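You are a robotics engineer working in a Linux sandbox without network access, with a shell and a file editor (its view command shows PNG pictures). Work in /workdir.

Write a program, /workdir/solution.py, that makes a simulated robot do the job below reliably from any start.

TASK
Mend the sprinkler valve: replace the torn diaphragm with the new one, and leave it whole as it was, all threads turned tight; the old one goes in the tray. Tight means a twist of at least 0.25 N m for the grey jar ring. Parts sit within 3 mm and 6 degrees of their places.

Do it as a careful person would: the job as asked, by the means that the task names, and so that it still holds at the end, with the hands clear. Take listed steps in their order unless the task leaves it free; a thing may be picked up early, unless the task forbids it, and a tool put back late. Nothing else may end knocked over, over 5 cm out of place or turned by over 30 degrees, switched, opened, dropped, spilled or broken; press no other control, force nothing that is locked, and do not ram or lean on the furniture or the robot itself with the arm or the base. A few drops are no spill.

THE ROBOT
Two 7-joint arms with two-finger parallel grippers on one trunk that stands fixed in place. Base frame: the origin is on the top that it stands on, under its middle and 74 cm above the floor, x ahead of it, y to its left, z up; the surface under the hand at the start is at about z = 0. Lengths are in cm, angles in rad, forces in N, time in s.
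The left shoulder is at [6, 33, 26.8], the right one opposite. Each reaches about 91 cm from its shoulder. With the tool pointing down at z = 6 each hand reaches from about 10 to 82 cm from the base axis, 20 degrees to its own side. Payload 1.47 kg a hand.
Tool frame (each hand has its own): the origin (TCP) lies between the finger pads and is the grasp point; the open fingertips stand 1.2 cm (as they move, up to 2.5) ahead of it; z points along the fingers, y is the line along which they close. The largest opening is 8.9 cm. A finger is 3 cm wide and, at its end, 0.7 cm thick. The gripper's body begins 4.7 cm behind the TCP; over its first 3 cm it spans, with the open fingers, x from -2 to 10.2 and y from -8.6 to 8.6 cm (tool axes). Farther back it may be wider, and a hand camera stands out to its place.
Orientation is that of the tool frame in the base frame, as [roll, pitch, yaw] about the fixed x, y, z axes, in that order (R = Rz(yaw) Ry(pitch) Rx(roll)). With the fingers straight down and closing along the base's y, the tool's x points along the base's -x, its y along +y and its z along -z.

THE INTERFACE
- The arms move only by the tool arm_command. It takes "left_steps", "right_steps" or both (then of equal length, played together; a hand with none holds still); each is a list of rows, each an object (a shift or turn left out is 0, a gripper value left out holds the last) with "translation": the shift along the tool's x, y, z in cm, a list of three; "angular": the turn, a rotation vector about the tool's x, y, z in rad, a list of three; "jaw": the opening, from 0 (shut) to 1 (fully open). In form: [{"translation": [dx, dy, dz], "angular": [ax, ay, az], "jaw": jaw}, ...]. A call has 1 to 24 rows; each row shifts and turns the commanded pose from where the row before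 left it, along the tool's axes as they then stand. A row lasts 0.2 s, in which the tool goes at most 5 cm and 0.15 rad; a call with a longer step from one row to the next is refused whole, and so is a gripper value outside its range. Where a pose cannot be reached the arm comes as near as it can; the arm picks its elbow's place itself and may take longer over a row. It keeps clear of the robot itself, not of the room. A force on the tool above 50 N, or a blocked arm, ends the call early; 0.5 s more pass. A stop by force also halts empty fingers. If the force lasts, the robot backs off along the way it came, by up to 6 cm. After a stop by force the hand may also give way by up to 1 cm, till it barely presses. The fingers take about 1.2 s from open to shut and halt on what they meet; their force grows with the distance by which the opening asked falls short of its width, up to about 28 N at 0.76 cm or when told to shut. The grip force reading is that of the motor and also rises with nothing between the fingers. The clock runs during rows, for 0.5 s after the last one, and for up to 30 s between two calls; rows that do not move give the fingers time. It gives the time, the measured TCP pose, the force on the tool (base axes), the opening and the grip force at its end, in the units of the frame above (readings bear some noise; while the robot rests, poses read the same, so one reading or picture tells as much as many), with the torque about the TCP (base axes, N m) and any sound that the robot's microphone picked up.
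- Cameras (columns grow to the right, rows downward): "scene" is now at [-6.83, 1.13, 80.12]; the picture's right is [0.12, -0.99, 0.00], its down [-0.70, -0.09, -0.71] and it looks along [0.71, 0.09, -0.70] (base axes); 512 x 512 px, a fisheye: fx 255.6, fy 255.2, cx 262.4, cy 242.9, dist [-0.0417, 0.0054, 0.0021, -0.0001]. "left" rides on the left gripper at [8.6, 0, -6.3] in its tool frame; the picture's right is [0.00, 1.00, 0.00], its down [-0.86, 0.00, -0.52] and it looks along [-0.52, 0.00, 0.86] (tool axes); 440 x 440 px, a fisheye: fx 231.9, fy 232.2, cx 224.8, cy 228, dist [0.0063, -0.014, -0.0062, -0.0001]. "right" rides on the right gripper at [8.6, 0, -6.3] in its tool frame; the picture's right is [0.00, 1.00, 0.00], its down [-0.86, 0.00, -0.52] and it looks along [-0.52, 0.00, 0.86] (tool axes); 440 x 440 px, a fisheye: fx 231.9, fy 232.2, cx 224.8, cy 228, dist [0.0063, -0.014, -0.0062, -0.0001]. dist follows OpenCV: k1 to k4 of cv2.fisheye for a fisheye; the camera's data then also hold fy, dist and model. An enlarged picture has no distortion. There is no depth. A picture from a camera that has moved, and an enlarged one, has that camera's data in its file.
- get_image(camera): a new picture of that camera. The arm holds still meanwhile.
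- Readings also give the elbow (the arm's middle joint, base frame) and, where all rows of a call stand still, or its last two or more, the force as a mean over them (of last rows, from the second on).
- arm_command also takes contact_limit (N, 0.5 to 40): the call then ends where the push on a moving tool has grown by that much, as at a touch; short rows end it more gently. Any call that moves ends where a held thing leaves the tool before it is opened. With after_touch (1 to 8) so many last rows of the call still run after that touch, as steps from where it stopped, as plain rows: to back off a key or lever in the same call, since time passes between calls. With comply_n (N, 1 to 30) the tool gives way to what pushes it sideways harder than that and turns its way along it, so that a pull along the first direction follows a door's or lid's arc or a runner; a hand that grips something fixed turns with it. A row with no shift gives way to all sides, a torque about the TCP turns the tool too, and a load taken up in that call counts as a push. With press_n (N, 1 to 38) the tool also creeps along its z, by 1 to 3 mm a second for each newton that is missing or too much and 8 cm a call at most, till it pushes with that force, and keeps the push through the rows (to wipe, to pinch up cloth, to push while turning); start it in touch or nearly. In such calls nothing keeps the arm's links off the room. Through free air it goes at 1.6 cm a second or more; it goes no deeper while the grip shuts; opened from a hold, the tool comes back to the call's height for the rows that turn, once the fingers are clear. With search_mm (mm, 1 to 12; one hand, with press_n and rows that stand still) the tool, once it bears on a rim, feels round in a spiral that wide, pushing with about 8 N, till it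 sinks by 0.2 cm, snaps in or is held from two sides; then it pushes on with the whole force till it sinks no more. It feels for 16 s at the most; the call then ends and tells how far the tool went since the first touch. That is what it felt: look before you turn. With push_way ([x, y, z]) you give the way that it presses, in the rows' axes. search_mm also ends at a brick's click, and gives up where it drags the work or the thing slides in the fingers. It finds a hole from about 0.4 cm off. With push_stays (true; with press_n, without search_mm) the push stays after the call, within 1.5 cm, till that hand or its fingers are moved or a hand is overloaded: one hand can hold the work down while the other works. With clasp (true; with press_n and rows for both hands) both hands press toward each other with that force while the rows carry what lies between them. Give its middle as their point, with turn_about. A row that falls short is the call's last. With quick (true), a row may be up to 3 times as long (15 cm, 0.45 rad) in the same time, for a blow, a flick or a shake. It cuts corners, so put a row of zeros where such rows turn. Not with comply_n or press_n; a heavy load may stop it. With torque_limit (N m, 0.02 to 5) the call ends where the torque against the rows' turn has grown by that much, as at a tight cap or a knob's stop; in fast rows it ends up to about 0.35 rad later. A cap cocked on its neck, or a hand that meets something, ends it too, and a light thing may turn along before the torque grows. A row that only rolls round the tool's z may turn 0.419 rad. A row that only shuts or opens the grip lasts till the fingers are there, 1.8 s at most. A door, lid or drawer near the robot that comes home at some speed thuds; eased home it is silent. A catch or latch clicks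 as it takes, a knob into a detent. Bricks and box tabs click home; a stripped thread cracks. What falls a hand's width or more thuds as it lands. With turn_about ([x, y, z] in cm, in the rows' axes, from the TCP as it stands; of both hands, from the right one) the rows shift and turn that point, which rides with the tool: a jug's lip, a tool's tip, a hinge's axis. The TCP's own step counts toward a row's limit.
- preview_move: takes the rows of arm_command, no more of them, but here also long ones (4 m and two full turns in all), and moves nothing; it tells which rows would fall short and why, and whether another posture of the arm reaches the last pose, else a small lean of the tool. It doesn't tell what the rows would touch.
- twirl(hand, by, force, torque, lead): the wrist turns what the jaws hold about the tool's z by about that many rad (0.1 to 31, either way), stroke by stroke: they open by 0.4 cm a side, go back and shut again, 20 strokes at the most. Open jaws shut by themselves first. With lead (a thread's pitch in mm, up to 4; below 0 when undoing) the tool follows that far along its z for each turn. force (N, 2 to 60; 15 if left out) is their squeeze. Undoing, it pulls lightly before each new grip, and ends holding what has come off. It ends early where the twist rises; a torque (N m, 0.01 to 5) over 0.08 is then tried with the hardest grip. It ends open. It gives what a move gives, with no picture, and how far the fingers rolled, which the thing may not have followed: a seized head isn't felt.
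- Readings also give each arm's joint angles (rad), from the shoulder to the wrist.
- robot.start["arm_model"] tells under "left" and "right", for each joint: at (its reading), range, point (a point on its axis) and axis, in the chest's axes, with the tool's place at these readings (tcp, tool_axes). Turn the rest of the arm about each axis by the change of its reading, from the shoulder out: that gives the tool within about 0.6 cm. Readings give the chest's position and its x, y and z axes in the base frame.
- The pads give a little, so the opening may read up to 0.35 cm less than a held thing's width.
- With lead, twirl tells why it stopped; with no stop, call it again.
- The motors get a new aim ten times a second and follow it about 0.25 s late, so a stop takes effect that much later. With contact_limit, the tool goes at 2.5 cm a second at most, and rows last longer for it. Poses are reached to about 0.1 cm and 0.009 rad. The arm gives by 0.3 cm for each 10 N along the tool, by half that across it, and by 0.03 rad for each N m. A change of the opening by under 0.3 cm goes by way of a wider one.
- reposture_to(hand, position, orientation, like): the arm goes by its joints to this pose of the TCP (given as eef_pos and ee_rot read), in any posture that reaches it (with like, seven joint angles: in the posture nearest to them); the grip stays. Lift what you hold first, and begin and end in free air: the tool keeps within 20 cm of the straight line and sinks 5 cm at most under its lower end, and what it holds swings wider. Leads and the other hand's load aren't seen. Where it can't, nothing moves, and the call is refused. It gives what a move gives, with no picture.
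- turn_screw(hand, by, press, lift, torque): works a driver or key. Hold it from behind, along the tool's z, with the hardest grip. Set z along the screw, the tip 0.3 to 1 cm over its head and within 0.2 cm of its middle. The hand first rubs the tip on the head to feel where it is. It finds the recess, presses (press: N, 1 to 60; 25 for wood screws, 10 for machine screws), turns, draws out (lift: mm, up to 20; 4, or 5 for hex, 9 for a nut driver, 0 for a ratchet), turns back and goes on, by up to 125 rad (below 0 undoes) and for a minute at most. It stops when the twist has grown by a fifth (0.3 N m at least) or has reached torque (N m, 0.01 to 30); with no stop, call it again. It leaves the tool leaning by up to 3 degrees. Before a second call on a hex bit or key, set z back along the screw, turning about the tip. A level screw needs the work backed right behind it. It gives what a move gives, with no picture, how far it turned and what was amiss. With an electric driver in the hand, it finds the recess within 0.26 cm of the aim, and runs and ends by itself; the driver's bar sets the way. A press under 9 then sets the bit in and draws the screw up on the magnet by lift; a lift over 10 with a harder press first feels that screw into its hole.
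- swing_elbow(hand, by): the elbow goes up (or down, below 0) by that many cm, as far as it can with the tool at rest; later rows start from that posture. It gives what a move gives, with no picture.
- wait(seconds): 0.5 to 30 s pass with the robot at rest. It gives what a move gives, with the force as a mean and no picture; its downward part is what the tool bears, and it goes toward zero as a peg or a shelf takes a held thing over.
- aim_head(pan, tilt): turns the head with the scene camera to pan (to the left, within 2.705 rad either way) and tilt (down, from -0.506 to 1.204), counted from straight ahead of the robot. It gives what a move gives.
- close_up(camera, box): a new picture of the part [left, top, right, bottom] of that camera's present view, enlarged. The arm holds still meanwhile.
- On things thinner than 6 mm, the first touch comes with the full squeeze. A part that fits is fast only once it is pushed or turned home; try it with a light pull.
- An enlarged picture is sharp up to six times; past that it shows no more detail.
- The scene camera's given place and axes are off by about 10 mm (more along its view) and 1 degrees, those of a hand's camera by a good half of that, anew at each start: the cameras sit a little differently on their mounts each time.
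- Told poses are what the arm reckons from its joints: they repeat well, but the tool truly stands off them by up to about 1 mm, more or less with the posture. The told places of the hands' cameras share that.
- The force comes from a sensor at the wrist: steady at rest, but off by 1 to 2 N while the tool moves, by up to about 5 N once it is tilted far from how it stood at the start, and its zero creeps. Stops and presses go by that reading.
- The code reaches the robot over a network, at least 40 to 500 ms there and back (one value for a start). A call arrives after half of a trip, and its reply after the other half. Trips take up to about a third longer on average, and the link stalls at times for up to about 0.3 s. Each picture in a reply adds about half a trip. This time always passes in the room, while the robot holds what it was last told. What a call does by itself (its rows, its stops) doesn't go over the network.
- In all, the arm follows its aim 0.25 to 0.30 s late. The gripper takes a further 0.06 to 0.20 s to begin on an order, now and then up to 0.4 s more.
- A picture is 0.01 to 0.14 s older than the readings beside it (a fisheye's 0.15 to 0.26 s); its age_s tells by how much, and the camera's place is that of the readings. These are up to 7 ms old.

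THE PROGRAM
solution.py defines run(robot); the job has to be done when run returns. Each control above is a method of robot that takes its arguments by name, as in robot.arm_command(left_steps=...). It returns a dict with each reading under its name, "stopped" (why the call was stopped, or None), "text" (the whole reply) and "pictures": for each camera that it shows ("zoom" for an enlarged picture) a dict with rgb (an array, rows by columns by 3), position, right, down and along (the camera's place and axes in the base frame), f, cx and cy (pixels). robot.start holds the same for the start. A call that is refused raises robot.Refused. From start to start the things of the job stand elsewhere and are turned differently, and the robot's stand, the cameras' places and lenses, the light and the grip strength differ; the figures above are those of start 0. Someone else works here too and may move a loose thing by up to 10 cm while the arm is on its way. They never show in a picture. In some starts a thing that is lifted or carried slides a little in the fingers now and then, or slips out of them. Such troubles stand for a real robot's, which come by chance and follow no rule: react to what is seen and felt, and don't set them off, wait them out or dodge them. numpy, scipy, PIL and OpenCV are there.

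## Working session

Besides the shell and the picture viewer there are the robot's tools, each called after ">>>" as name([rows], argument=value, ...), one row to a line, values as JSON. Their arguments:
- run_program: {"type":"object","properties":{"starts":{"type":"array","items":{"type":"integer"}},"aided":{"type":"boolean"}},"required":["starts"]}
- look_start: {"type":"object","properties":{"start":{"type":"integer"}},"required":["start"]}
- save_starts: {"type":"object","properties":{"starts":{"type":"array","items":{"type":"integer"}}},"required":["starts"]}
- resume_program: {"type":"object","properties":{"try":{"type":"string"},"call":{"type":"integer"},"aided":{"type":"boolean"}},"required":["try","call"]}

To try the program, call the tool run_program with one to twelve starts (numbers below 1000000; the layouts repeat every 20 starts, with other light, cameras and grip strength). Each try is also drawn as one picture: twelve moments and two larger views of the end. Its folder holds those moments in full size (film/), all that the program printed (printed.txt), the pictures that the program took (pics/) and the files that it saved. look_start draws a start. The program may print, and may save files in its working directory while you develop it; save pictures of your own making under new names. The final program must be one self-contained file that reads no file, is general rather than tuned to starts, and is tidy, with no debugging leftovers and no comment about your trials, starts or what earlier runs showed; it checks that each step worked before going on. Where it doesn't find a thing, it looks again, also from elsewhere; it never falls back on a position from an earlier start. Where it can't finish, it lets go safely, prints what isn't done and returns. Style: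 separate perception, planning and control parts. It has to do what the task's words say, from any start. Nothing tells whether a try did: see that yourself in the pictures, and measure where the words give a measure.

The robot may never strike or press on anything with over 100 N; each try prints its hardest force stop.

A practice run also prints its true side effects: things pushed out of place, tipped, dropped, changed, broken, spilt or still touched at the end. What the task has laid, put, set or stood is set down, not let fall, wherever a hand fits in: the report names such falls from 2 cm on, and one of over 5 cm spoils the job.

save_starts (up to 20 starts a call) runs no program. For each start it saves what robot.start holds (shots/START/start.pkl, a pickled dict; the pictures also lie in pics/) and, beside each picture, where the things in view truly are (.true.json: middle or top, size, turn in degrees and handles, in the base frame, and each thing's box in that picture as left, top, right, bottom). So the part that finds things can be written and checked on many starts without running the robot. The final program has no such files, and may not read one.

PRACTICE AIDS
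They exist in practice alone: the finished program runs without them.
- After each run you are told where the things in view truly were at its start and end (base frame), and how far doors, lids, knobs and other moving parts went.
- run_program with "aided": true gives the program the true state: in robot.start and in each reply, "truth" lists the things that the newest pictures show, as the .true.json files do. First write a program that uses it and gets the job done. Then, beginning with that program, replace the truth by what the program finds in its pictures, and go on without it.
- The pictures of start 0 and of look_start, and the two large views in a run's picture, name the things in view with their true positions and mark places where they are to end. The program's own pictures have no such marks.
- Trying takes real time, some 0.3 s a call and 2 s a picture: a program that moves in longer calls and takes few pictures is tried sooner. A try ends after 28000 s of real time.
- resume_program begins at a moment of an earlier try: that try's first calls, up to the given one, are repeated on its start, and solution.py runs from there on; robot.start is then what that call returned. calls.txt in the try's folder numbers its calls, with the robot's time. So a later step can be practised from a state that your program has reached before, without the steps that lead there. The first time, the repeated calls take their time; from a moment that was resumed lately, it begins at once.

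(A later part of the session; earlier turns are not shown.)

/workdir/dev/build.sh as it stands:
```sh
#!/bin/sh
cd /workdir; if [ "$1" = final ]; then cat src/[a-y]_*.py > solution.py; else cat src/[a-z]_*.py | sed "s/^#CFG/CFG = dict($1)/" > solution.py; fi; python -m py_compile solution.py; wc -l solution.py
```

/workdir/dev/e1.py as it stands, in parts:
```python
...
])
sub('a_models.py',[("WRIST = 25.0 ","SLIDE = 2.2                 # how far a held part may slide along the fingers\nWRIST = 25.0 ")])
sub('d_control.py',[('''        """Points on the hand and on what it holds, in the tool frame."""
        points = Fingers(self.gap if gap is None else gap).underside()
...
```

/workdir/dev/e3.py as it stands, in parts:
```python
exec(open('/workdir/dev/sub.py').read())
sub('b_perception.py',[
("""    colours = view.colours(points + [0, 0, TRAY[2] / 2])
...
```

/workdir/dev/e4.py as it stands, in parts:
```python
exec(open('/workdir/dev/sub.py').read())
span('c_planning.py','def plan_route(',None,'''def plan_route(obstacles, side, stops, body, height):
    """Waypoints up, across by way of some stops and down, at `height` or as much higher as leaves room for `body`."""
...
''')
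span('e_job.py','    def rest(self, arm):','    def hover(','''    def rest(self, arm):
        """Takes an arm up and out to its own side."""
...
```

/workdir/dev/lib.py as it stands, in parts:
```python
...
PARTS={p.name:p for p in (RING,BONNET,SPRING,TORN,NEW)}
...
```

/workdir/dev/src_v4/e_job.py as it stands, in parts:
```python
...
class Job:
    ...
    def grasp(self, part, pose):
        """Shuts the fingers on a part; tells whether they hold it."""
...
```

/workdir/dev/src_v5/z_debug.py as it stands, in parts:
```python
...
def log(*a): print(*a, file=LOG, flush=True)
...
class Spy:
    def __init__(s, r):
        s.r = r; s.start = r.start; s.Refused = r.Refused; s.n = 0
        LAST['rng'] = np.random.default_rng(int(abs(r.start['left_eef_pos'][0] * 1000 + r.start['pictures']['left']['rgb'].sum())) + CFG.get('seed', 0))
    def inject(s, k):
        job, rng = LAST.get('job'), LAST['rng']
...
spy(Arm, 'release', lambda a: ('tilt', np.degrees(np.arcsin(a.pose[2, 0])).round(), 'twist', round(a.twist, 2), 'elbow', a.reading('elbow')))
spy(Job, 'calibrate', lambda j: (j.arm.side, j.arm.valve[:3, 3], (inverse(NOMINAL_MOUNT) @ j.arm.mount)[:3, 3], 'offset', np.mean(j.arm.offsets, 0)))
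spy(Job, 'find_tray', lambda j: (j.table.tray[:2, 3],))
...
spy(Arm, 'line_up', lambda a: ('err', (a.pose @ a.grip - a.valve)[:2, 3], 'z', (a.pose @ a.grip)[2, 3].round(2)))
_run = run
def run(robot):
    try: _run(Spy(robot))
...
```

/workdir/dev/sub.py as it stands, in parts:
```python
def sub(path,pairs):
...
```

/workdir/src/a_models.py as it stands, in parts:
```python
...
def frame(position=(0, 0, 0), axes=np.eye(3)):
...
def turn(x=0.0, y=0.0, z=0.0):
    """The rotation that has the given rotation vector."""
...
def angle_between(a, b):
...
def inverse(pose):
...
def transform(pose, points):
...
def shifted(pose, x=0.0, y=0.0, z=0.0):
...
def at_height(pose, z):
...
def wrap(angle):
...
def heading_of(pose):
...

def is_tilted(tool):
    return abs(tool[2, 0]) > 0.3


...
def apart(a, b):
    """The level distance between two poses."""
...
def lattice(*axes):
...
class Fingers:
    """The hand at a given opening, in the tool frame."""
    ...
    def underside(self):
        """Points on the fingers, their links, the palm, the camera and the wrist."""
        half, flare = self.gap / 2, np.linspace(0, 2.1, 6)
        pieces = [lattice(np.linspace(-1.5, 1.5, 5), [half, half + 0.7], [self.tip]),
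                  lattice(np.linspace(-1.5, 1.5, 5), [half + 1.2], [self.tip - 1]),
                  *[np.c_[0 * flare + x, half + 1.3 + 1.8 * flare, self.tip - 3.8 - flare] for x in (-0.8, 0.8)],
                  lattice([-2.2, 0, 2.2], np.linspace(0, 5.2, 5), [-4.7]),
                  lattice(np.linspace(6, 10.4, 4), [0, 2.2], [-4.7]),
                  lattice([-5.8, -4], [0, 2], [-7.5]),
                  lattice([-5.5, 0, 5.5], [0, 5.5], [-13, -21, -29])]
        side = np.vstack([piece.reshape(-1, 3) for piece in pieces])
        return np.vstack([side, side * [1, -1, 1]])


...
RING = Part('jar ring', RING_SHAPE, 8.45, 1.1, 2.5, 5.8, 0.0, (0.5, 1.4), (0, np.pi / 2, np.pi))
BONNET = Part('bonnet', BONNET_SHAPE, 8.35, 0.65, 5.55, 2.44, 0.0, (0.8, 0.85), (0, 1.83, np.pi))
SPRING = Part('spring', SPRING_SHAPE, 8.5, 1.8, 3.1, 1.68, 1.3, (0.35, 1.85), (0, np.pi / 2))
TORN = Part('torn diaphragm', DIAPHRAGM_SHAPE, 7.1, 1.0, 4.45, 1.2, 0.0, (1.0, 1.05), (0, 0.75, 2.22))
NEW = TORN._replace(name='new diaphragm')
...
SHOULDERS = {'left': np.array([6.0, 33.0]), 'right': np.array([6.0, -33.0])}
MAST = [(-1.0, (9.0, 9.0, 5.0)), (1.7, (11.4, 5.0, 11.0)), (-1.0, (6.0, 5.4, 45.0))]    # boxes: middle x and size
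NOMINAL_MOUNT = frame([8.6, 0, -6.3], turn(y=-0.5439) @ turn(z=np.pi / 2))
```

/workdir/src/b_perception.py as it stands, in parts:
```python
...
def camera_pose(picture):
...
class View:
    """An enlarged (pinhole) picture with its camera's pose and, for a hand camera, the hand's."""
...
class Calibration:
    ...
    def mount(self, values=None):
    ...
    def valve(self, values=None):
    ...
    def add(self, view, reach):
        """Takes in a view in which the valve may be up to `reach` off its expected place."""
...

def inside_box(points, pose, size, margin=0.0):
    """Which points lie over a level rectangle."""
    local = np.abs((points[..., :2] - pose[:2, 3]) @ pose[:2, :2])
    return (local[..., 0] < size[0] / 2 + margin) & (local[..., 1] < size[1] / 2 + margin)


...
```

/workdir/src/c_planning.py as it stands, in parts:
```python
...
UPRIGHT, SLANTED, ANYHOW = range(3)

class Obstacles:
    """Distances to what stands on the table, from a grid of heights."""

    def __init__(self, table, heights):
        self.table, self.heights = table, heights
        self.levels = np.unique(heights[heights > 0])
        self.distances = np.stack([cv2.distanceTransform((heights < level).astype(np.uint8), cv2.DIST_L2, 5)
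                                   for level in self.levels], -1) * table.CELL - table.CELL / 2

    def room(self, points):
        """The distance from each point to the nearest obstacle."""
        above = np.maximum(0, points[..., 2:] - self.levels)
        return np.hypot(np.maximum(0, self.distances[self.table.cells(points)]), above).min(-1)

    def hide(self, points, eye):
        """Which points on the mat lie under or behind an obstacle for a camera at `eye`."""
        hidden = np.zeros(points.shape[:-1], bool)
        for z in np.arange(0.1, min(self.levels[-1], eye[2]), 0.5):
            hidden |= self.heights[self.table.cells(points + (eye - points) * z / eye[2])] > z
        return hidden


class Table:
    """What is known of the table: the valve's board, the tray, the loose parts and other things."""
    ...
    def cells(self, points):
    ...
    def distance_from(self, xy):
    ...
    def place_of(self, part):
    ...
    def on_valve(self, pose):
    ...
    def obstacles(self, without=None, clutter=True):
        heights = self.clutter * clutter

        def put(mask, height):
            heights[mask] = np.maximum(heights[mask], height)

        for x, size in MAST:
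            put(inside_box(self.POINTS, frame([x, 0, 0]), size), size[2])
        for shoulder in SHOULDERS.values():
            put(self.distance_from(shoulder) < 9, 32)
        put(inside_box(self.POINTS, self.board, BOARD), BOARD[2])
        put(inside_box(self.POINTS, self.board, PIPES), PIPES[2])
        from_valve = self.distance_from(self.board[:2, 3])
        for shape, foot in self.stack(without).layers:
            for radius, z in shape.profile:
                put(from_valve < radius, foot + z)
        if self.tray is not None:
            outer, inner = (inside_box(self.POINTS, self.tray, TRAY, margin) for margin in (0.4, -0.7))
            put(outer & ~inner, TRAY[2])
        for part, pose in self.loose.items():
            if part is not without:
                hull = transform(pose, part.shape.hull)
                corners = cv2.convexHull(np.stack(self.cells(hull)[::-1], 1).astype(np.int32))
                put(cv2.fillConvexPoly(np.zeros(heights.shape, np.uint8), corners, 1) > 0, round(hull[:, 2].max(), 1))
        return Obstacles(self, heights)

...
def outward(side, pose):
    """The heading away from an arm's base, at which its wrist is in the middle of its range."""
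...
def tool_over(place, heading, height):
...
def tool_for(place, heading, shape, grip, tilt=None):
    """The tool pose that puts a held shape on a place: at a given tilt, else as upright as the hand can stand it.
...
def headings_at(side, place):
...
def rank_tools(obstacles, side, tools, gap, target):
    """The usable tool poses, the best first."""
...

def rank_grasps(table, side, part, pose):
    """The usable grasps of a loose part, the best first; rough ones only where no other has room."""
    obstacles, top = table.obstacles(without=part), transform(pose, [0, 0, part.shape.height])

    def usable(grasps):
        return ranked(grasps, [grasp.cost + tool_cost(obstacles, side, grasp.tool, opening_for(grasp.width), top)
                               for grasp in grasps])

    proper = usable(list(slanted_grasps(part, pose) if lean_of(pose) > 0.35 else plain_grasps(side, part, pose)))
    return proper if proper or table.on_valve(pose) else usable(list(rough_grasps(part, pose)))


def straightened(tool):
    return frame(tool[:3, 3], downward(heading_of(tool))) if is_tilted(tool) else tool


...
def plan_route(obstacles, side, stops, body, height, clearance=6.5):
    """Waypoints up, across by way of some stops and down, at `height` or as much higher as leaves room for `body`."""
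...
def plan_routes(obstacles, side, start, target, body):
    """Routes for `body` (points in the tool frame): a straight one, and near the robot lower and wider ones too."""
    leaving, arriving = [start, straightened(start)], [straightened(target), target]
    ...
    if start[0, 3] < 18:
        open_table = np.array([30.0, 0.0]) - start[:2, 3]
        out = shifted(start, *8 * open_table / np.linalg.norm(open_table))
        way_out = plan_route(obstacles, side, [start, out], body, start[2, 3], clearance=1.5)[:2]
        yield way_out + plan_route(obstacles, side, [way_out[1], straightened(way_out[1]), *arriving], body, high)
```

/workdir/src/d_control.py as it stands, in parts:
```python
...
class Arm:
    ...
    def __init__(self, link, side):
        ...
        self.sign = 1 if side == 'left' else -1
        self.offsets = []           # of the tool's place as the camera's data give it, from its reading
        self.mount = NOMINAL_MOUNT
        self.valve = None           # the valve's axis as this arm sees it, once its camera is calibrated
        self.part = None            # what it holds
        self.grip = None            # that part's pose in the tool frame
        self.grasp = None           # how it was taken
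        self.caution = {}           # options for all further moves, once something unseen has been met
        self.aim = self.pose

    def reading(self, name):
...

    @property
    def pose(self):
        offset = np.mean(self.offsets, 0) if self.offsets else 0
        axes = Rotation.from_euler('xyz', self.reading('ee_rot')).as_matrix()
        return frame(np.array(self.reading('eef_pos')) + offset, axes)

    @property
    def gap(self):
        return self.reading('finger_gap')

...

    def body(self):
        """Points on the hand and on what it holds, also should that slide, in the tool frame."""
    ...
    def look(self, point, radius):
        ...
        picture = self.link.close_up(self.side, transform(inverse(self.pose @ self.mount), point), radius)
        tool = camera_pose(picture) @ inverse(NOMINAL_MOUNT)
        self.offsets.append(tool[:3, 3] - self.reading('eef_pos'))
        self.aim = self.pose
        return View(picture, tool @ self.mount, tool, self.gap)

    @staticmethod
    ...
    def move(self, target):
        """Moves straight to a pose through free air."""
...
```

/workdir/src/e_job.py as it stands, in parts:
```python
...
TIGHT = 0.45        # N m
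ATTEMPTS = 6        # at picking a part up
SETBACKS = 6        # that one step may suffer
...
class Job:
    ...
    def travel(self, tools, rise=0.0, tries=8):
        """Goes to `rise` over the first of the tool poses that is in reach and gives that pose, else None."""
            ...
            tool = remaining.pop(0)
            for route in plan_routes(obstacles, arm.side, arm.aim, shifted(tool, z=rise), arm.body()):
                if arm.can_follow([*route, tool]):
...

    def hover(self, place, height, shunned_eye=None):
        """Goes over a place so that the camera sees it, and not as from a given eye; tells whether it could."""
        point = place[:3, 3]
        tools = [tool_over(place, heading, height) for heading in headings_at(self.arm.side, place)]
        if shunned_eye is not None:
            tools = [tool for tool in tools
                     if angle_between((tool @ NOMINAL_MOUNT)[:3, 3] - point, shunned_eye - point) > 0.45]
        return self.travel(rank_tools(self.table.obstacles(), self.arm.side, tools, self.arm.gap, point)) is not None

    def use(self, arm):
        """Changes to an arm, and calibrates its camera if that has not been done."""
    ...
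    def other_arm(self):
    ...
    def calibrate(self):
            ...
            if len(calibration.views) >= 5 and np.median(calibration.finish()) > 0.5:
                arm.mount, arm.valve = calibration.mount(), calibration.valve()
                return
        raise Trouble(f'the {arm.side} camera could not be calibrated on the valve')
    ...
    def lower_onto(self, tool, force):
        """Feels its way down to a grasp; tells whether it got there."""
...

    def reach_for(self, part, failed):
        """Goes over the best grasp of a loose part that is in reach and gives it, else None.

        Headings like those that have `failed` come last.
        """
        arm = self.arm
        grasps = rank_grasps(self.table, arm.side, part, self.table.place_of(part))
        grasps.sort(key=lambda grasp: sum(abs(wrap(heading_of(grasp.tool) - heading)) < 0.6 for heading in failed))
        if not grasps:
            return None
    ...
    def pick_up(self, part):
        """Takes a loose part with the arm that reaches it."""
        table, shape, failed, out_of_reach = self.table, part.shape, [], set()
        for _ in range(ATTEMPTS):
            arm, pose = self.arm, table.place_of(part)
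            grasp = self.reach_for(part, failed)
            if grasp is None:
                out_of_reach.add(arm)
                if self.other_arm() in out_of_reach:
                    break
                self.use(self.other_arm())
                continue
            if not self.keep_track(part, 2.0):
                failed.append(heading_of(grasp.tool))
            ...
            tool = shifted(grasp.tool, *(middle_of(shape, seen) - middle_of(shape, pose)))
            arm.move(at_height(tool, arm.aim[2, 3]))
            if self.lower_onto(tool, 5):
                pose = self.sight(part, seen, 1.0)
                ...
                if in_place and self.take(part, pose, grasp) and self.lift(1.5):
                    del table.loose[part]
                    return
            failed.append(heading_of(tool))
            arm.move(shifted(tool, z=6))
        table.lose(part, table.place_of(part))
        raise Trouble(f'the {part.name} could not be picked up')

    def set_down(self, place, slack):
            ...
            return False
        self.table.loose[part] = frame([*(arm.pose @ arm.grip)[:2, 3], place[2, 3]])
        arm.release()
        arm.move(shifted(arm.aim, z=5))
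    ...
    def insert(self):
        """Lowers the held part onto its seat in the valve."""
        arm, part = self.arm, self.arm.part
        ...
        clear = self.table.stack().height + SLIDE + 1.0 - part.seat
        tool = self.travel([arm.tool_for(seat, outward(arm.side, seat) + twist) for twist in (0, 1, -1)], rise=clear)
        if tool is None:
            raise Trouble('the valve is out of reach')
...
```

```bash
cd /workdir && python - <<'E'
exec(open('dev/sub.py').read())
sub('a_models.py',[
("""MAST = [(-1.0, (9.0, 9.0, 5.0)), (1.7, (11.4, 5.0, 11.0)), (-1.0, (6.0, 5.4, 45.0))]    # boxes: middle x and size
""","""MAST = [(0.0, 5.1, 5.0), (0.0, 4.2, 11.0), (-1.0, 3.2, 45.0)]   # the head's mast, as cylinders: x, radius and height
BRACKET = ((-0.8, 0.0, 10.0), (8.2, 2.5, 1.2))                  # the plate that juts out of it: middle and half size
"""),
("""                  lattice([-5.8, -4], [0, 2], [-7.5]),
""","""                  lattice([-2.2, 2.2, 6, 10.4], [0, 2.2], [-7.2, -9.7]),
                  lattice([-2.2, 2.2], [5.2], [-7.2, -9.7]),
                  lattice([-5.8, -4], [0, 2], [-7.5, -10]),
"""),
("""def is_tilted(tool):""","""def yaw_of(pose):
    return np.arctan2(pose[1, 0], pose[0, 0])


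def is_tilted(tool):"""),
])
sub('b_perception.py',[
("""def inside_box(points, pose, size, margin=0.0):""",'''def mount_as_told(looks):
    """The hand camera's mount that its pictures' data imply, from pairs of the tool's reading and the camera's pose.

    The two also differ by a small level shift, which is fitted along.
    """
    mounts = np.array([inverse(tool) @ camera for tool, camera in looks])
    system = np.vstack([np.c_[np.eye(3), tool[:2, :3].T] for tool, _ in looks] + [0.25 * np.eye(5)[3:]])
    place = np.linalg.lstsq(system, np.r_[mounts[:, :3, 3].ravel(), 0, 0], rcond=None)[0][:3]
    return frame(place, Rotation.from_matrix(mounts[:, :3, :3]).mean().as_matrix())


def inside_box(points, pose, size, margin=0.0):'''),
])
sub('c_planning.py',[
('''class Obstacles:
    """Distances to what stands on the table, from a grid of heights."""
''','''def from_bracket(points):
    return np.linalg.norm(np.maximum(0, np.abs(points - BRACKET[0]) - BRACKET[1]), axis=-1)


class Obstacles:
    """Distances to what stands on the table, from a grid of heights, and to the mast's bracket that overhangs it."""
'''),
("""        return np.hypot(np.maximum(0, self.distances[self.table.cells(points)]), above).min(-1)
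""","""        aside = np.maximum(0, self.distances[self.table.cells(points)])
        return np.minimum(np.hypot(aside, above).min(-1), from_bracket(points))
"""),
("""            hidden |= self.heights[self.table.cells(points + (eye - points) * z / eye[2])] > z
""","""            passed = points + (eye - points) * z / eye[2]
            hidden |= (self.heights[self.table.cells(passed)] > z) | (from_bracket(passed) == 0)
"""),
("""        for x, size in MAST:
            put(inside_box(self.POINTS, frame([x, 0, 0]), size), size[2])
""","""        for x, radius, height in MAST:
            put(self.distance_from([x, 0]) < radius, height)
"""),
("""def straightened(tool):""",'''def standoff(tool, rise):
    """Where the hand comes from to a pose: from above, but along its tilted fingers near the mast's bracket."""
    if is_tilted(tool) and apart(tool, frame()) < 13:
        return tool @ frame([0, 0, -1.5 * rise])
    return shifted(tool, z=rise)


def outward_from_robot(pose, distance):
    """A pose shifted toward the open middle of the table."""
    way = np.array([30.0, 0.0]) - pose[:2, 3]
    return shifted(pose, *distance * way / max(np.linalg.norm(way), 1e-6))


def straightened(tool):'''),
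("""        open_table = np.array([30.0, 0.0]) - start[:2, 3]
        out = shifted(start, *8 * open_table / np.linalg.norm(open_table))
        way_out = plan_route(obstacles, side, [start, out], body, start[2, 3], clearance=1.5)[:2]
""","""        way_out = plan_route(obstacles, side, [start, in_the_open(start, 8)], body, start[2, 3], clearance=1.5)[:2]
"""),
("def outward_from_robot(","def in_the_open("),
])
sub('d_control.py',[
("""        self.offsets = []           # of the tool's place as the camera's data give it, from its reading
        self.mount = NOMINAL_MOUNT
""","""        self.mount = NOMINAL_MOUNT
        self.told_mount = NOMINAL_MOUNT
        self.looks = []             # pairs of the tool's reading and the camera's pose as told
        self.offset = np.zeros(3)   # of the tool's place as the camera's data give it, from its reading
"""),
("""    @property
    def pose(self):
        offset = np.mean(self.offsets, 0) if self.offsets else 0
        axes = Rotation.from_euler('xyz', self.reading('ee_rot')).as_matrix()
        return frame(np.array(self.reading('eef_pos')) + offset, axes)
""","""    @property
    def told_pose(self):
        return frame(self.reading('eef_pos'), Rotation.from_euler('xyz', self.reading('ee_rot')).as_matrix())

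    @property
    def pose(self):
        return shifted(self.told_pose, *self.offset)
"""),
("""        tool = camera_pose(picture) @ inverse(NOMINAL_MOUNT)
        self.offsets.append(tool[:3, 3] - self.reading('eef_pos'))
        self.aim = self.pose
        return View(picture, tool @ self.mount, tool, self.gap)
""",'''        self.looks.append((self.told_pose, camera_pose(picture)))
        self.reconcile()
        tool = camera_pose(picture) @ inverse(self.told_mount)
        return View(picture, tool @ self.mount, tool, self.gap)

    def reconcile(self):
        """Brings the tool's readings into line with the camera's data, which are steadier."""
        self.offset = np.mean([(camera @ inverse(self.told_mount) - tool)[:3, 3] for tool, camera in self.looks], 0)
        self.aim = self.pose

    def adopt(self, calibration):
        """Takes over a finished calibration of the camera."""
        self.told_mount = mount_as_told(self.looks)
        self.mount = self.told_mount @ inverse(NOMINAL_MOUNT) @ calibration.mount()
        self.valve = calibration.valve()
        self.reconcile()
'''),
])
sub('e_job.py',[
("""                arm.mount, arm.valve = calibration.mount(), calibration.valve()
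""","""                arm.adopt(calibration)
"""),
("arm.aim, shifted(tool, z=rise), arm.body()):","arm.aim, standoff(tool, rise), arm.body()):"),
('''        """Goes over a place so that the camera sees it, and not as from a given eye; tells whether it could."""
        point = place[:3, 3]
        tools = [tool_over(place, heading, height) for heading in headings_at(self.arm.side, place)]
        if shunned_eye is not None:
            tools = [tool for tool in tools
                     if angle_between((tool @ NOMINAL_MOUNT)[:3, 3] - point, shunned_eye - point) > 0.45]
        return self.travel(rank_tools(self.table.obstacles(), self.arm.side, tools, self.arm.gap, point)) is not None
''','''        """Goes over or next to a place so that the camera sees it, not as from a given eye; tells whether it could."""
        arm, point = self.arm, place[:3, 3]
        for spot in (place, in_the_open(place, 7)):
            tools = [tool_over(spot, heading, height) for heading in headings_at(arm.side, spot)]
            tools = [tool for tool in tools if transform(inverse(tool), point)[0] > -4]
            if shunned_eye is not None:
                tools = [tool for tool in tools
                         if angle_between((tool @ NOMINAL_MOUNT)[:3, 3] - point, shunned_eye - point) > 0.45]
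            if self.travel(rank_tools(self.table.obstacles(), arm.side, tools, arm.gap, point)) is not None:
                return True
        return False
'''),
('''        Headings like those that have `failed` come last.
        """
        arm = self.arm
        grasps = rank_grasps(self.table, arm.side, part, self.table.place_of(part))
        grasps.sort(key=lambda grasp: sum(abs(wrap(heading_of(grasp.tool) - heading)) < 0.6 for heading in failed))
''','''        Headings like those that have `failed` come last, as do those from which the bonnet can't be turned back.
        """
        arm, pose = self.arm, self.table.place_of(part)
        shunned = failed + [outward(arm.side, arm.valve) + yaw_of(pose) + np.pi] * (part is BONNET)
        grasps = rank_grasps(self.table, arm.side, part, pose)
        grasps.sort(key=lambda grasp: sum(abs(wrap(heading_of(grasp.tool) - heading)) < 0.6 for heading in shunned))
'''),
("""            arm.move(at_height(tool, arm.aim[2, 3]))
            if self.lower_onto(tool, 5):""","""            arm.move(standoff(tool, 6))
            if self.lower_onto(tool, 5):"""),
("""                    del table.loose[part]
                    return
            failed.append(heading_of(tool))
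            arm.move(shifted(tool, z=6))
""","""                    del table.loose[part]
                    arm.move(standoff(arm.aim, 4.5))
                    return
            failed.append(heading_of(tool))
            arm.move(standoff(tool, 6))
"""),
("""        self.table.loose[part] = frame([*(arm.pose @ arm.grip)[:2, 3], place[2, 3]])
""","""        stood = arm.pose @ arm.grip
        self.table.loose[part] = frame([*stood[:2, 3], place[2, 3]], turn(z=yaw_of(stood)))
"""),
('''        """Lowers the held part onto its seat in the valve."""''','''        """Lowers the held part onto its seat in the valve; the bonnet is turned as it was at first."""'''),
("""        tool = self.travel([arm.tool_for(seat, outward(arm.side, seat) + twist) for twist in (0, 1, -1)], rise=clear)
""","""        middle = outward(arm.side, seat)
        as_it_was = np.clip(wrap(heading_of(arm.aim) - yaw_of(arm.aim @ arm.grip) - middle), -2.55, 2.55)
        twists = [as_it_was] * (part is BONNET) + [0, 1, -1]
        tool = self.travel([arm.tool_for(seat, middle + twist) for twist in twists], rise=clear)
"""),
])
s=open('src/z_debug.py').read()
s=s.replace("'offset', np.mean(j.arm.offsets, 0)","'offset', j.arm.offset, 'told', j.arm.told_mount[:3, 3]")
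open('src/z_debug.py','w').write(s)
E
grep -n "offsets\|NOMINAL_MOUNT" src/[a-y]*.py | grep -v "offsets, weights\|offsets\[:" | cut -c1-170
cat > dev/m2.py <<'E'
exec(open('/workdir/dev/lib.py').read())
t=Table(); t.board=frame([27.5,11,0],turn(z=np.pi/2)); t.inside=[]
part=PARTS[sys.argv[1]] if len(sys.argv)>1 else NEW
def f(p):
    x,y=p; pose=frame([x,y,0])
    if np.hypot(x,y)<5+part.shape.radius or min(np.hypot(x-6,y-33),np.hypot(x-6,y+33))<7+part.shape.radius: return '   .  '
    out=''
    for side in ('left','right'):
        g=rank_grasps(t,side,part,pose)
        out+='  -' if not g else ('  U' if g[0].kind==UPRIGHT else '%3d'%min(99,len(g)))
    return out
xs=np.arange(12,-3,-1.5); ys=np.arange(12,-27,-2)
with Pool(8) as P: r=P.map(f,[(x,y) for x in xs for y in ys])
print('     ',*['%6d'%y for y in ys],sep='|')
for i,x in enumerate(xs): print('%5.1f'%x,*r[i*len(ys):(i+1)*len(ys)],sep='|')
for p in ((6.9,2.2),(7.3,0)):
  for g in rank_grasps(t,'left',part,frame([*p,0]))[:6]: print(p,g.tool[:3,3],'head %.0f tilt %.0f w %.2f cost %.2f'%(np.degrees(heading_of(g.tool)),np.degrees(np.arcsin(g.tool[2,0])),g.width,g.cost),'room %.2f'%t.obstacles().room(transform(g.tool,Fingers(g.width+1.6).underside())).min())
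E
python dev/m2.py
```

```text
src/a_models.py:192:        offsets = self.line - points[:, None]
src/a_models.py:193:        ahead = np.einsum('ijk,ik->ij', offsets, rays)
src/a_models.py:194:        behind_wire = (ahead > 0.25) & ((offsets ** 2).sum(2) - ahead ** 2 < (1.5 * self.wire) ** 2)
src/a_models.py:297:NOMINAL_MOUNT = frame([8.6, 0, -6.3], turn(y=-0.5439) @ turn(z=np.pi / 2))
src/b_perception.py:106:        found = np.minimum(1, weights / 0.3) * (np.abs(offsets) < 1.2)
src/b_perception.py:272:        return NOMINAL_MOUNT @ frame(values[:3], turn(*values[3:6]))
src/c_planning.py:234:    sight = obstacles.room(np.linspace(target, (tool @ NOMINAL_MOUNT)[:3, 3], 12)[2:]).min()
src/d_control.py:58:        self.mount = NOMINAL_MOUNT
src/d_control.py:59:        self.told_mount = NOMINAL_MOUNT
src/d_control.py:131:        self.mount = self.told_mount @ inverse(NOMINAL_MOUNT) @ calibration.mount()
src/e_job.py:59:                         if angle_between((tool @ NOMINAL_MOUNT)[:3, 3] - point, shunned_eye - point) > 0.45]
     |    12|    10|     8|     6|     4|     2|     0|    -2|    -4|    -6|    -8|   -10|   -12|   -14|   -16|   -18|   -20|   -22|   -24|   -26
 12.0|  U  U|  U  U|  U  U|  U  U|  U  U|  U  U|  U  U|  U  U|  U  U|  U  U|  U  U|  U  U|  U  U|  U  U|  U  U|  U  U|  U  U| 39 28| 11  7|  -  -
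 10.5|  U  U|  U  U|  U  U|  U  U|  U  U|  U  U|  U  U|  U  U|  U  U|  U  U|  U  U|  U  U|  U  U|  U  U|  U  U|  U  U| 63  U| 23 20|  2  1|   .  
  9.0|  U  U|  U  U|  U  U|  U  U|  U  U|  U  U|  U  U|  U  U|  U  U|  U  U|  U  U|  U  U|  U  U|  U  U|  U  U|  U  U| 46 50| 12 11|  -  -|   .  
  7.5|  U  U|  U  U|  U  U|  U  U|  U  U| 28 29| 22 22| 29 28|  U  U|  U  U|  U  U|  U  U|  U  U|  U  U|  U  U|  U  U| 42 42|  3  5|  -  -|   .  
  6.0|  U  U|  U  U|  U  U|  U  U| 14 15|   .  |   .  |   .  | 15 14|  U  U|  U  U|  U  U|  U  U|  U  U|  U  U| 76  U| 39 40|  1  3|   .  |   .  
  4.5|  U  U|  U  U|  U  U|  2 19|   .  |   .  |   .  |   .  |   .  | 19  2|  U  U|  U  U|  U  U|  U  U|  U  U|  U  U| 36 47|  1  4|  -  -|   .  
  3.0|  U  U|  U  U|  U  U|   .  |   .  |   .  |   .  |   .  |   .  |   .  |  U  U|  U  U|  U  U|  U  U|  U  U|  U  U| 37 52|  5  6|  -  -|   .  
  1.5|  U  U|  U  U|  7  U|   .  |   .  |   .  |   .  |   .  |   .  |   .  |  U  7|  U  U|  U  U|  U  U|  U  U|  U  U| 53  U| 16 19|  1  1|   .  
  0.0|  U  U|  U  U|  7  U|   .  |   .  |   .  |   .  |   .  |   .  |   .  |  U  7|  U  U|  U  U|  U  U|  U  U|  U  U|  U  U| 32 25|  7  6|  -  -
 -1.5|  U  U|  U  U| 14  U|   .  |   .  |   .  |   .  |   .  |   .  |   .  |  U 14|  U  U|  U  U|  U  U|  U  U|  U  U|  U  U| 62 47| 16 11|  3  2
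(6.9, 2.2) [7.711 2.2   2.984] head 0 tilt -30 w 4.11 cost -1.27 room 0.25
(6.9, 2.2) [8.742 2.2   3.429] head 0 tilt -30 w 3.48 cost -0.09 room 1.25
(6.9, 2.2) [7.75  2.2   4.011] head 0 tilt -30 w 3.48 cost -0.67 room 0.25
(6.9, 2.2) [8.509 2.2   3.983] head 0 tilt -16 w 1.78 cost -0.34 room 0.30
(6.9, 2.2) [8.461 2.2   2.693] head 180 tilt 55 w 4.11 cost 0.06 room 0.70
(6.9, 2.2) [8.214 2.2   3.48 ] head 180 tilt 55 w 4.11 cost -0.24 room 0.25
(7.3, 0) [8.111 0.    2.984] head 0 tilt -30 w 4.11 cost -1.27 room 1.09
(7.3, 0) [7.746 0.    3.141] head 0 tilt -16 w 4.11 cost -1.52 room 0.23
(7.3, 0) [9.142 0.    3.429] head 0 tilt -30 w 3.48 cost -0.09 room 1.72
(7.3, 0) [8.15  0.    4.011] head 0 tilt -30 w 3.48 cost -0.67 room 1.23
(7.3, 0) [ 8.909 -0.     3.983] head 0 tilt -16 w 1.78 cost -0.34 room 0.70
(7.3, 0) [ 8.614 -0.     3.48 ] head 180 tilt 55 w 4.11 cost -0.24 room 1.34
```

```bash
cd /workdir && python - <<'E'
exec(open('dev/sub.py').read())
sub('c_planning.py',[
('''def rank_grasps(table, side, part, pose):
    """The usable grasps of a loose part, the best first; rough ones only where no other has room."""''',
'''def rank_grasps(table, side, part, pose, rough):
    """The usable grasps of a loose part, the best first; rough ones if asked for or where no other has room."""'''),
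("return proper if proper or table.on_valve(pose) else","return proper if (proper and not rough) or table.on_valve(pose) else"),
])
sub('e_job.py',[
("ATTEMPTS = 6 ","ATTEMPTS = 8 "),
("def reach_for(self, part, failed):","def reach_for(self, part, failed, rough):"),
("rank_grasps(self.table, arm.side, part, pose)","rank_grasps(self.table, arm.side, part, pose, rough)"),
('''        """Takes a loose part with the arm that reaches it."""
        table, shape, failed, out_of_reach = self.table, part.shape, [], set()
''','''        """Takes a loose part with the arm that reaches it; roughly if neither reaches a proper grasp."""
        table, shape, failed, out_of_reach = self.table, part.shape, [], Counter()
'''),
("""            grasp = self.reach_for(part, failed)
            if grasp is None:
                out_of_reach.add(arm)
                if self.other_arm() in out_of_reach:
                    break
                self.use(self.other_arm())
                continue
""","""            grasp = self.reach_for(part, failed, rough=out_of_reach[arm] > 0)
            if grasp is None:
                out_of_reach[arm] += 1
                if out_of_reach[self.other_arm()] > 1:
                    break
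                if out_of_reach[self.other_arm()] < out_of_reach[arm]:
                    self.use(self.other_arm())
                continue
"""),
])
s=open('src/z_debug.py').read()
s=s.replace("_run = run\n",'''if CFG.get('reach'):
    def work(j):
        j.survey(); j.table.loose.clear(); j.table.inside = []; j.table.inside = [TORN, SPRING, BONNET, RING]
        for arm in j.arms:
            j.use(arm)
            for p in CFG['reach']:
                j.table.loose[NEW] = frame([*p, 0]); res = []
                try:
                    res.append('hover %d' % j.hover(frame([*p, 0]), 13.2))
                    for rough in (False, True):
                        g = j.reach_for(NEW, [], rough)
                        res.append('none' if g is None else 'kind %d head %.0f tilt %.0f w %.1f' % (g.kind, np.degrees(heading_of(g.tool)), np.degrees(np.arcsin(g.tool[2, 0])), g.width))
                        if g is not None: break
                except Trouble as e: res.append(str(e))
                log('REACH', arm.side, p, *res)
    Job.work = work
if CFG.get('resume'):
    _table = Table.__init__
    def table_init(t):
        _table(t); t.inside = []
        for part, p in zip((RING, BONNET, SPRING, TORN), CFG['resume']): t.loose[part] = frame(p)
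    Table.__init__ = table_init
    _survey = Job.survey
    def survey(j): _survey(j); j.binned = True
    Job.survey = survey
_run = run
''')
open('src/z_debug.py','w').write(s)
E
sh dev/build.sh "reach=[(6.9,2.2),(7.3,0),(8.5,0),(9.5,-1),(5.5,-4.8),(4,6.2),(2,-7.2),(0,7.5),(-2,-8),(0,-12),(0,14),(6,-18),(6,-20),(8,-22),(2,-20)]"; sed -n 213,218p runs/035_start118/calls.txt; grep -n "close_up" runs/035_start118/calls.txt | sed -n 18,30p
```

```text
2036 solution.py
213 362.2 s preview_move
214 362.6 s preview_move
215 363.0 s preview_move
216 363.3 s preview_move
217 364.6 s arm_command
218 367.5 s arm_command
162:162 285.7 s close_up
169:169 298.0 s close_up
174:174 305.2 s close_up
175:175 305.8 s close_up
181:181 313.5 s close_up
187:187 321.1 s close_up
188:188 321.7 s close_up
189:189 324.1 s close_up
190:190 326.6 s close_up
195:195 333.1 s close_up
196:196 333.7 s close_up
197:197 336.0 s close_up
198:198 338.2 s close_up
```

>>> run_program(starts=[120,118], aided=true)

```text
start 120: the program ran to its end; ended at 886 s after 876 calls; force stops 0; side effects: none; picture: runs/041_start120/film.png
truly, at the start (base frame, cm): new diaphragm middle [17.5, 2.5, 1.6], turned 87.0 degrees; green valve bonnet middle [27.5, 11.0, 11.1], turned -90.0 degrees; grey jar ring middle [27.5, 11.0, 8.7], turned -90.0 degrees; scrap tray top [33.0, -12.5, 0.4], turned -90.0 degrees; valve leaflet middle [53.7, 2.7, 13.3], turned -91.0 degrees; tray middle [33.0, -12.5, 1.2], turned -90.0 degrees; orange grommet middle [33.0, -25.0, 1.9], turned -90.0 degrees; saddle washer middle [27.5, -25.0, 1.7], turned -90.0 degrees; washer board middle [27.5, -25.0, 0.8], turned -90.0 degrees; saddle washer middle [22.0, -25.0, 1.7], turned -90.0 degrees;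 saddle bolt middle [33.5, -32.5, 1.5], turned -90.0 degrees
truly, at the end (base frame, cm): new diaphragm middle [17.5, 2.5, 1.6], turned 87.0 degrees; green valve bonnet middle [27.5, 11.0, 11.1], turned -90.0 degrees; grey jar ring middle [27.5, 11.0, 8.7], turned -90.0 degrees; scrap tray top [33.0, -12.5, 0.4], turned -90.0 degrees; saddle leaflet middle [55.9, -54.0, 13.3], turned -90.0 degrees; drilled pipe middle [37.6, -54.0, 2.5], turned -90.0 degrees; pipe rest middle [37.5, -54.0, 1.1], turned -90.0 degrees; saddle bolt middle [33.5, -38.0, 1.5], turned -90.0 degrees; saddle bolt middle [33.5, -32.5, 1.5], turned -90.0 degrees; saddle outlet middle [22.5, -73.0, 2.2], turned -90.0 degrees; lower saddle half middle [22.5, -34.5, 1.0], turned -90.0 degrees
Not done: take out the jar ring; take out the bonnet; take out the spring; take out the torn diaphragm; put the torn diaphragm in the tray; put in the new diaphragm; put in the spring; put in the bonnet; put in the jar ring; tighten the ring

start 118: the program ran to its end; ended at 792 s after 922 calls; force stops 0; side effects: none; picture: runs/041_start118/film.png
truly, at the start (base frame, cm): new diaphragm middle [11.2, -2.3, 1.6], turned -122.0 degrees; green valve bonnet middle [27.5, 11.0, 11.1], turned -90.0 degrees; grey jar ring middle [27.5, 11.0, 8.7], turned -90.0 degrees; scrap tray top [25.0, -15.1, 0.4], turned 91.0 degrees; valve leaflet middle [47.2, 16.8, 13.3], turned -86.0 degrees; orange grommet middle [33.0, -25.0, 1.9], turned -90.0 degrees; tray middle [25.0, -15.1, 1.2], turned 91.0 degrees; saddle washer middle [27.5, -25.0, 1.7], turned -90.0 degrees; washer board middle [27.5, -25.0, 0.8], turned -90.0 degrees; saddle washer middle [22.0, -25.0, 1.7], turned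 -90.0 degrees; saddle bolt middle [33.5, -32.5, 1.5], turned -90.0 degrees; saddle bolt middle [33.5, -38.0, 1.5], turned -90.0 degrees
truly, at the end (base frame, cm): new diaphragm middle [11.2, -2.3, 1.6], turned -122.0 degrees; green valve bonnet middle [27.5, 11.0, 11.1], turned -90.0 degrees; grey jar ring middle [27.5, 11.0, 8.7], turned -90.0 degrees; scrap tray top [25.0, -15.1, 0.4], turned 91.0 degrees; saddle leaflet middle [55.9, -54.0, 13.3], turned -90.0 degrees; drilled pipe middle [37.6, -54.0, 2.5], turned -90.0 degrees; pipe rest middle [37.5, -54.0, 1.1], turned -90.0 degrees; saddle bolt middle [33.5, -38.0, 1.5], turned -90.0 degrees; saddle bolt middle [33.5, -32.5, 1.5], turned -90.0 degrees; saddle outlet middle [22.5, -73.0, 2.2], turned -90.0 degrees; lower saddle half middle [22.5, -34.5, 1.0], turned -90.0 degrees
Not done: take out the jar ring; take out the bonnet; take out the spring; take out the torn diaphragm; put the torn diaphragm in the tray; put in the new diaphragm; put in the spring; put in the bonnet; put in the jar ring; tighten the ring
```

```bash
cd /workdir && for r in runs/037*; do grep -A1 "calibrate" $r/log.txt | grep told; grep -E "REACH|Trace|Error" $r/log.txt; done; grep preview runs/037_start118/log.txt | sed 's/.*(row [0-9]*: //; s/;.*//' | sort | uniq -c
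```

```text
grep: runs/037*/log.txt: No such file or directory
grep: runs/037*/log.txt: No such file or directory
grep: runs/037_start118/log.txt: No such file or directory
```

```bash
cd /workdir && for r in runs/041*; do grep -A1 "calibrate" $r/log.txt | grep told; grep -E "REACH|Trace|Error" $r/log.txt; done; grep preview runs/041_start118/log.txt | sed 's/.*(row [0-9]*: //; s/;.*//' | sort | uniq -c
```

```text
    left [27.37 10.97  0.  ] [0.2  0.11 0.46] offset [-0.14  0.01 -0.  ] told [ 8.63 -0.01 -6.35]
    right [27.5  11.07 -0.  ] [-0.16 -0.27 -1.45] offset [ 0.06 -0.02  0.  ] told [ 8.32 -0.   -5.73]
REACH left (6.9, 2.2) hover 1 kind 2 head 0 tilt -30 w 4.1
REACH left (7.3, 0) hover 1 kind 2 head 0 tilt -30 w 4.1
REACH left (8.5, 0) hover 1 kind 2 head 0 tilt -30 w 4.1
REACH left (9.5, -1) hover 1 kind 0 head 2 tilt 0 w 1.2
REACH left (5.5, -4.8) hover 1 kind 2 head 0 tilt -30 w 3.5
REACH left (4, 6.2) hover 1 kind 2 head 30 tilt -16 w 4.1
REACH left (2, -7.2) hover 1 kind 2 head -60 tilt -16 w 4.1
REACH left (0, 7.5) hover 1 none none
REACH left (-2, -8) hover 0 none kind 2 head -120 tilt -16 w 4.1
REACH left (0, -12) hover 1 kind 0 head -98 tilt 0 w 1.2
REACH left (0, 14) hover 1 kind 0 head -136 tilt 0 w 1.2
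REACH left (6, -18) hover 1 none none
REACH left (6, -20) hover 1 none none
REACH left (8, -22) hover 1 none none
REACH left (2, -20) hover 0 none none
REACH right (6.9, 2.2) hover 1 kind 2 head 0 tilt -30 w 4.1
REACH right (7.3, 0) hover 1 kind 2 head 0 tilt -30 w 4.1
REACH right (8.5, 0) hover 1 kind 2 head 0 tilt -30 w 4.1
REACH right (9.5, -1) hover 1 kind 0 head -2 tilt 0 w 1.2
REACH right (5.5, -4.8) hover 1 kind 2 head 0 tilt -30 w 3.5
REACH right (4, 6.2) hover 1 kind 2 head 90 tilt -16 w 4.1
REACH right (2, -7.2) hover 1 kind 2 head -30 tilt -16 w 4.1
REACH right (0, 7.5) hover 1 kind 2 head 120 tilt -16 w 4.1
REACH right (-2, -8) hover 0 none none
REACH right (0, -12) hover 1 kind 0 head 34 tilt 0 w 1.2
REACH right (0, 14) hover 1 kind 0 head 26 tilt 0 w 1.2
REACH right (6, -18) hover 1 none kind 2 head 90 tilt -16 w 4.1
REACH right (6, -20) hover 1 kind 2 head 90 tilt -16 w 4.1
REACH right (8, -22) hover 1 kind 2 head 90 tilt -30 w 4.1
REACH right (2, -20) hover 1 kind 2 head 90 tilt -16 w 4.1
    left [27.38 10.95  0.  ] [-0.01  0.69  0.5 ] offset [-0.15 -0.02 -0.  ] told [ 8.96 -0.   -6.16]
    right [27.57 11.   -0.  ] [ 0.02  0.21 -0.22] offset [ 0.06 -0.    0.  ] told [ 8.63  0.01 -6.23]
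REACH left (6.9, 2.2) hover 1 kind 2 head 0 tilt -30 w 4.1
REACH left (7.3, 0) hover 1 kind 2 head 0 tilt -30 w 4.1
REACH left (8.5, 0) hover 1 kind 2 head 0 tilt -30 w 4.1
REACH left (9.5, -1) hover 1 kind 0 head 2 tilt 0 w 1.2
REACH left (5.5, -4.8) hover 1 kind 2 head 0 tilt -30 w 3.5
REACH left (4, 6.2) hover 1 kind 2 head 30 tilt -16 w 4.1
REACH left (2, -7.2) hover 1 kind 2 head -60 tilt -16 w 4.1
REACH left (0, 7.5) hover 1 none none
REACH left (-2, -8) hover 0 none kind 2 head -120 tilt -16 w 4.1
REACH left (0, -12) hover 1 kind 0 head -98 tilt 0 w 1.2
REACH left (0, 14) hover 1 kind 0 head -136 tilt 0 w 1.2
REACH left (6, -18) hover 1 none none
REACH left (6, -20) hover 1 none none
REACH left (8, -22) hover 1 none none
REACH left (2, -20) hover 0 none none
REACH right (6.9, 2.2) hover 1 kind 2 head 0 tilt -30 w 4.1
REACH right (7.3, 0) hover 1 kind 2 head 0 tilt -30 w 4.1
REACH right (8.5, 0) hover 1 kind 2 head 0 tilt -30 w 4.1
REACH right (9.5, -1) hover 1 kind 0 head -2 tilt 0 w 1.2
REACH right (5.5, -4.8) hover 1 kind 2 head 0 tilt -30 w 3.5
REACH right (4, 6.2) hover 1 kind 2 head 90 tilt -16 w 4.1
REACH right (2, -7.2) hover 1 kind 2 head -30 tilt -16 w 4.1
REACH right (0, 7.5) hover 1 kind 2 head 90 tilt -16 w 4.1
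REACH right (-2, -8) hover 0 none kind 2 head -30 tilt -16 w 1.8
REACH right (0, -12) hover 1 kind 0 head 34 tilt 0 w 1.2
REACH right (0, 14) hover 1 kind 0 head 140 tilt 0 w 1.2
REACH right (6, -18) hover 1 none kind 2 head 90 tilt -16 w 4.1
REACH right (6, -20) hover 1 kind 2 head 90 tilt -16 w 4.1
REACH right (8, -22) hover 1 kind 2 head 90 tilt -30 w 4.1
REACH right (2, -20) hover 1 kind 2 head 90 tilt -16 w 4.1
     40 joint 2, 4 at its end (1 is at the shoulder)
    413 the arm would meet the other arm
    115 the arm would meet the robot's body
```

```bash
cd /workdir && python - <<'E'
s=open('src/z_debug.py').read()
s=s.replace("""        s.r = r; s.start = r.start; s.Refused = r.Refused; s.n = 0
        LAST['rng'] = np.random.default_rng(int(abs(r.start['left_eef_pos'][0] * 1000 + r.start['pictures']['left']['rgb'].sum()))""","""        s.r = r; s.start = r.start; s.Refused = r.Refused; s.n = 0
        if CFG.get('resume'): s.start = {**r.wait(seconds=0.5), 'pictures': {c: r.get_image(camera=c)['pictures'][c] for c in ('left', 'right', 'scene')}}
        LAST['rng'] = np.random.default_rng(int(abs(s.start['left_eef_pos'][0] * 1000 + s.start['pictures']['left']['rgb'].sum()))""")
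open('src/z_debug.py','w').write(s)
E
sh dev/build.sh "resume=[(15.4,6.95,0),(38.0,-13.55,0),(35.0,7.5,0),(25,-15.03,0.4)]"
```

```text
2037 solution.py
```

>>> resume_program(try="035_start118", call=181, aided=true)

```text
start 118: the program crashed; ended at 325 s after 7 calls; force stops 0; side effects: none; picture: runs/042_start118/film.png
truly, at the start (base frame, cm): new diaphragm middle [11.2, -2.3, 1.6], turned -122.0 degrees; green valve bonnet middle [27.5, 11.0, 11.1], turned -90.0 degrees; grey jar ring middle [27.5, 11.0, 8.7], turned -90.0 degrees; scrap tray top [25.0, -15.1, 0.4], turned 91.0 degrees; valve leaflet middle [47.2, 16.8, 13.3], turned -86.0 degrees; orange grommet middle [33.0, -25.0, 1.9], turned -90.0 degrees; tray middle [25.0, -15.1, 1.2], turned 91.0 degrees; saddle washer middle [27.5, -25.0, 1.7], turned -90.0 degrees; washer board middle [27.5, -25.0, 0.8], turned -90.0 degrees; saddle washer middle [22.0, -25.0, 1.7], turned -90.0 degrees; saddle bolt middle [33.5, -32.5, 1.5], turned -90.0 degrees; saddle bolt middle [33.5, -38.0, 1.5], turned -90.0 degrees
truly, at the end (base frame, cm): new diaphragm middle [6.9, 2.2, 1.6], turned -124.0 degrees; valve spring middle [35.1, 7.6, 1.1], turned 159.0 degrees; green valve bonnet middle [38.1, -13.5, 2.9], turned -100.0 degrees; grey jar ring middle [15.5, 7.0, 1.0], turned 171.0 degrees; torn diaphragm middle [25.1, -15.0, 2.0], turned -41.0 degrees; scrap tray top [25.0, -15.1, 0.4], turned 91.0 degrees; saddle leaflet middle [55.9, -54.0, 13.3], turned -90.0 degrees; drilled pipe middle [37.6, -54.0, 2.5], turned -90.0 degrees; pipe rest middle [37.5, -54.0, 1.1], turned -90.0 degrees; saddle bolt middle [33.5, -38.0, 1.5], turned -90.0 degrees; saddle bolt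 middle [33.5, -32.5, 1.5], turned -90.0 degrees; saddle outlet middle [22.5, -73.0, 2.2], turned -90.0 degrees; lower saddle half middle [22.5, -34.5, 1.0], turned -90.0 degrees
Traceback (most recent call last):
  File "solution.py", line 2035, in run
    try: _run(Spy(robot))
         ~~~~^^^^^^^^^^^^
  File "solution.py", line 1876, in run
    job.work()
    ~~~~~~~~^^
  File "solution.py", line 1839, in work
    steps = [step for step in self.remaining() if step.essential or setbacks[step.name] < SETBACKS]
                              ~~~~~~~~~~~~~~^^
  File "solution.py", line 1819, in remaining
    for part, pose in table.loose.items() if table.on_valve(pose)]
                                             ~~~~~~~~~~~~~~^^^^^^
  File "solution.py", line 792, in on_valve
    return apart(pose, self.board) < 5 and pose[2, 3] > 5
           ~~~~~^^^^^^^^^^^^^^^^^^
  File "solution.py", line 90, in apart
    return np.hypot(*(a[:2, 3] - b[:2, 3]))
                                 ~^^^^^^^
TypeError: 'NoneType' object is not subscriptable
```

```bash
cd /workdir && python - <<'E'
s=open('src/z_debug.py').read()
s=s.replace("_table(t); t.inside = []\n","_table(t); t.inside = []; t.board = frame([99, 0, 0])\n")
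open('src/z_debug.py','w').write(s)
E
sh dev/build.sh "resume=[(15.4,6.95,0),(38.0,-13.55,0),(35.0,7.5,0),(25,-15.03,0.4)]"
```

```text
2037 solution.py
```

>>> resume_program(try="035_start118", call=181, aided=true)

```text
start 118: the program ran to its end; ended at 393 s after 60 calls; force stops 1, the hardest at 63 N; side effects: none; picture: runs/043_start118/film.png
truly, at the start (base frame, cm): new diaphragm middle [11.2, -2.3, 1.6], turned -122.0 degrees; green valve bonnet middle [27.5, 11.0, 11.1], turned -90.0 degrees; grey jar ring middle [27.5, 11.0, 8.7], turned -90.0 degrees; scrap tray top [25.0, -15.1, 0.4], turned 91.0 degrees; valve leaflet middle [47.2, 16.8, 13.3], turned -86.0 degrees; orange grommet middle [33.0, -25.0, 1.9], turned -90.0 degrees; tray middle [25.0, -15.1, 1.2], turned 91.0 degrees; saddle washer middle [27.5, -25.0, 1.7], turned -90.0 degrees; washer board middle [27.5, -25.0, 0.8], turned -90.0 degrees; saddle washer middle [22.0, -25.0, 1.7], turned -90.0 degrees; saddle bolt middle [33.5, -32.5, 1.5], turned -90.0 degrees; saddle bolt middle [33.5, -38.0, 1.5], turned -90.0 degrees
truly, at the end (base frame, cm): new diaphragm middle [6.9, 2.2, 1.6], turned -124.0 degrees; valve spring middle [35.1, 7.6, 1.1], turned 159.0 degrees; green valve bonnet middle [38.1, -13.5, 2.9], turned -100.0 degrees; grey jar ring middle [15.5, 7.0, 1.0], turned 171.0 degrees; torn diaphragm middle [25.1, -15.0, 2.0], turned -41.0 degrees; scrap tray top [25.0, -15.1, 0.4], turned 91.0 degrees; valve leaflet middle [47.2, 16.8, 13.3], turned -86.0 degrees; tray middle [25.0, -15.1, 1.2], turned 91.0 degrees; saddle leaflet middle [55.9, -54.0, 13.3], turned -90.0 degrees; drilled pipe middle [37.6, -54.0, 2.5], turned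 -90.0 degrees; pipe rest middle [37.5, -54.0, 1.1], turned -90.0 degrees; washer board middle [27.5, -25.0, 0.8], turned -90.0 degrees; orange grommet middle [33.0, -25.0, 1.9], turned -90.0 degrees; saddle bolt middle [33.5, -38.0, 1.5], turned -90.0 degrees; saddle bolt middle [33.5, -32.5, 1.5], turned -90.0 degrees; saddle outlet middle [22.5, -73.0, 2.2], turned -90.0 degrees
put in the new diaphragm: the left arm was stopped on its way
put in the new diaphragm: the left arm was stopped on its way
put in the new diaphragm: the left arm was stopped on its way
put in the new diaphragm: the left arm was stopped on its way
put in the new diaphragm: the left arm was stopped on its way
put in the new diaphragm: the left arm was stopped on its way
the left arm was stopped on its way
Not done: put in the new diaphragm; put in the spring; put in the bonnet; put in the jar ring; tighten the ring; check the tray
```

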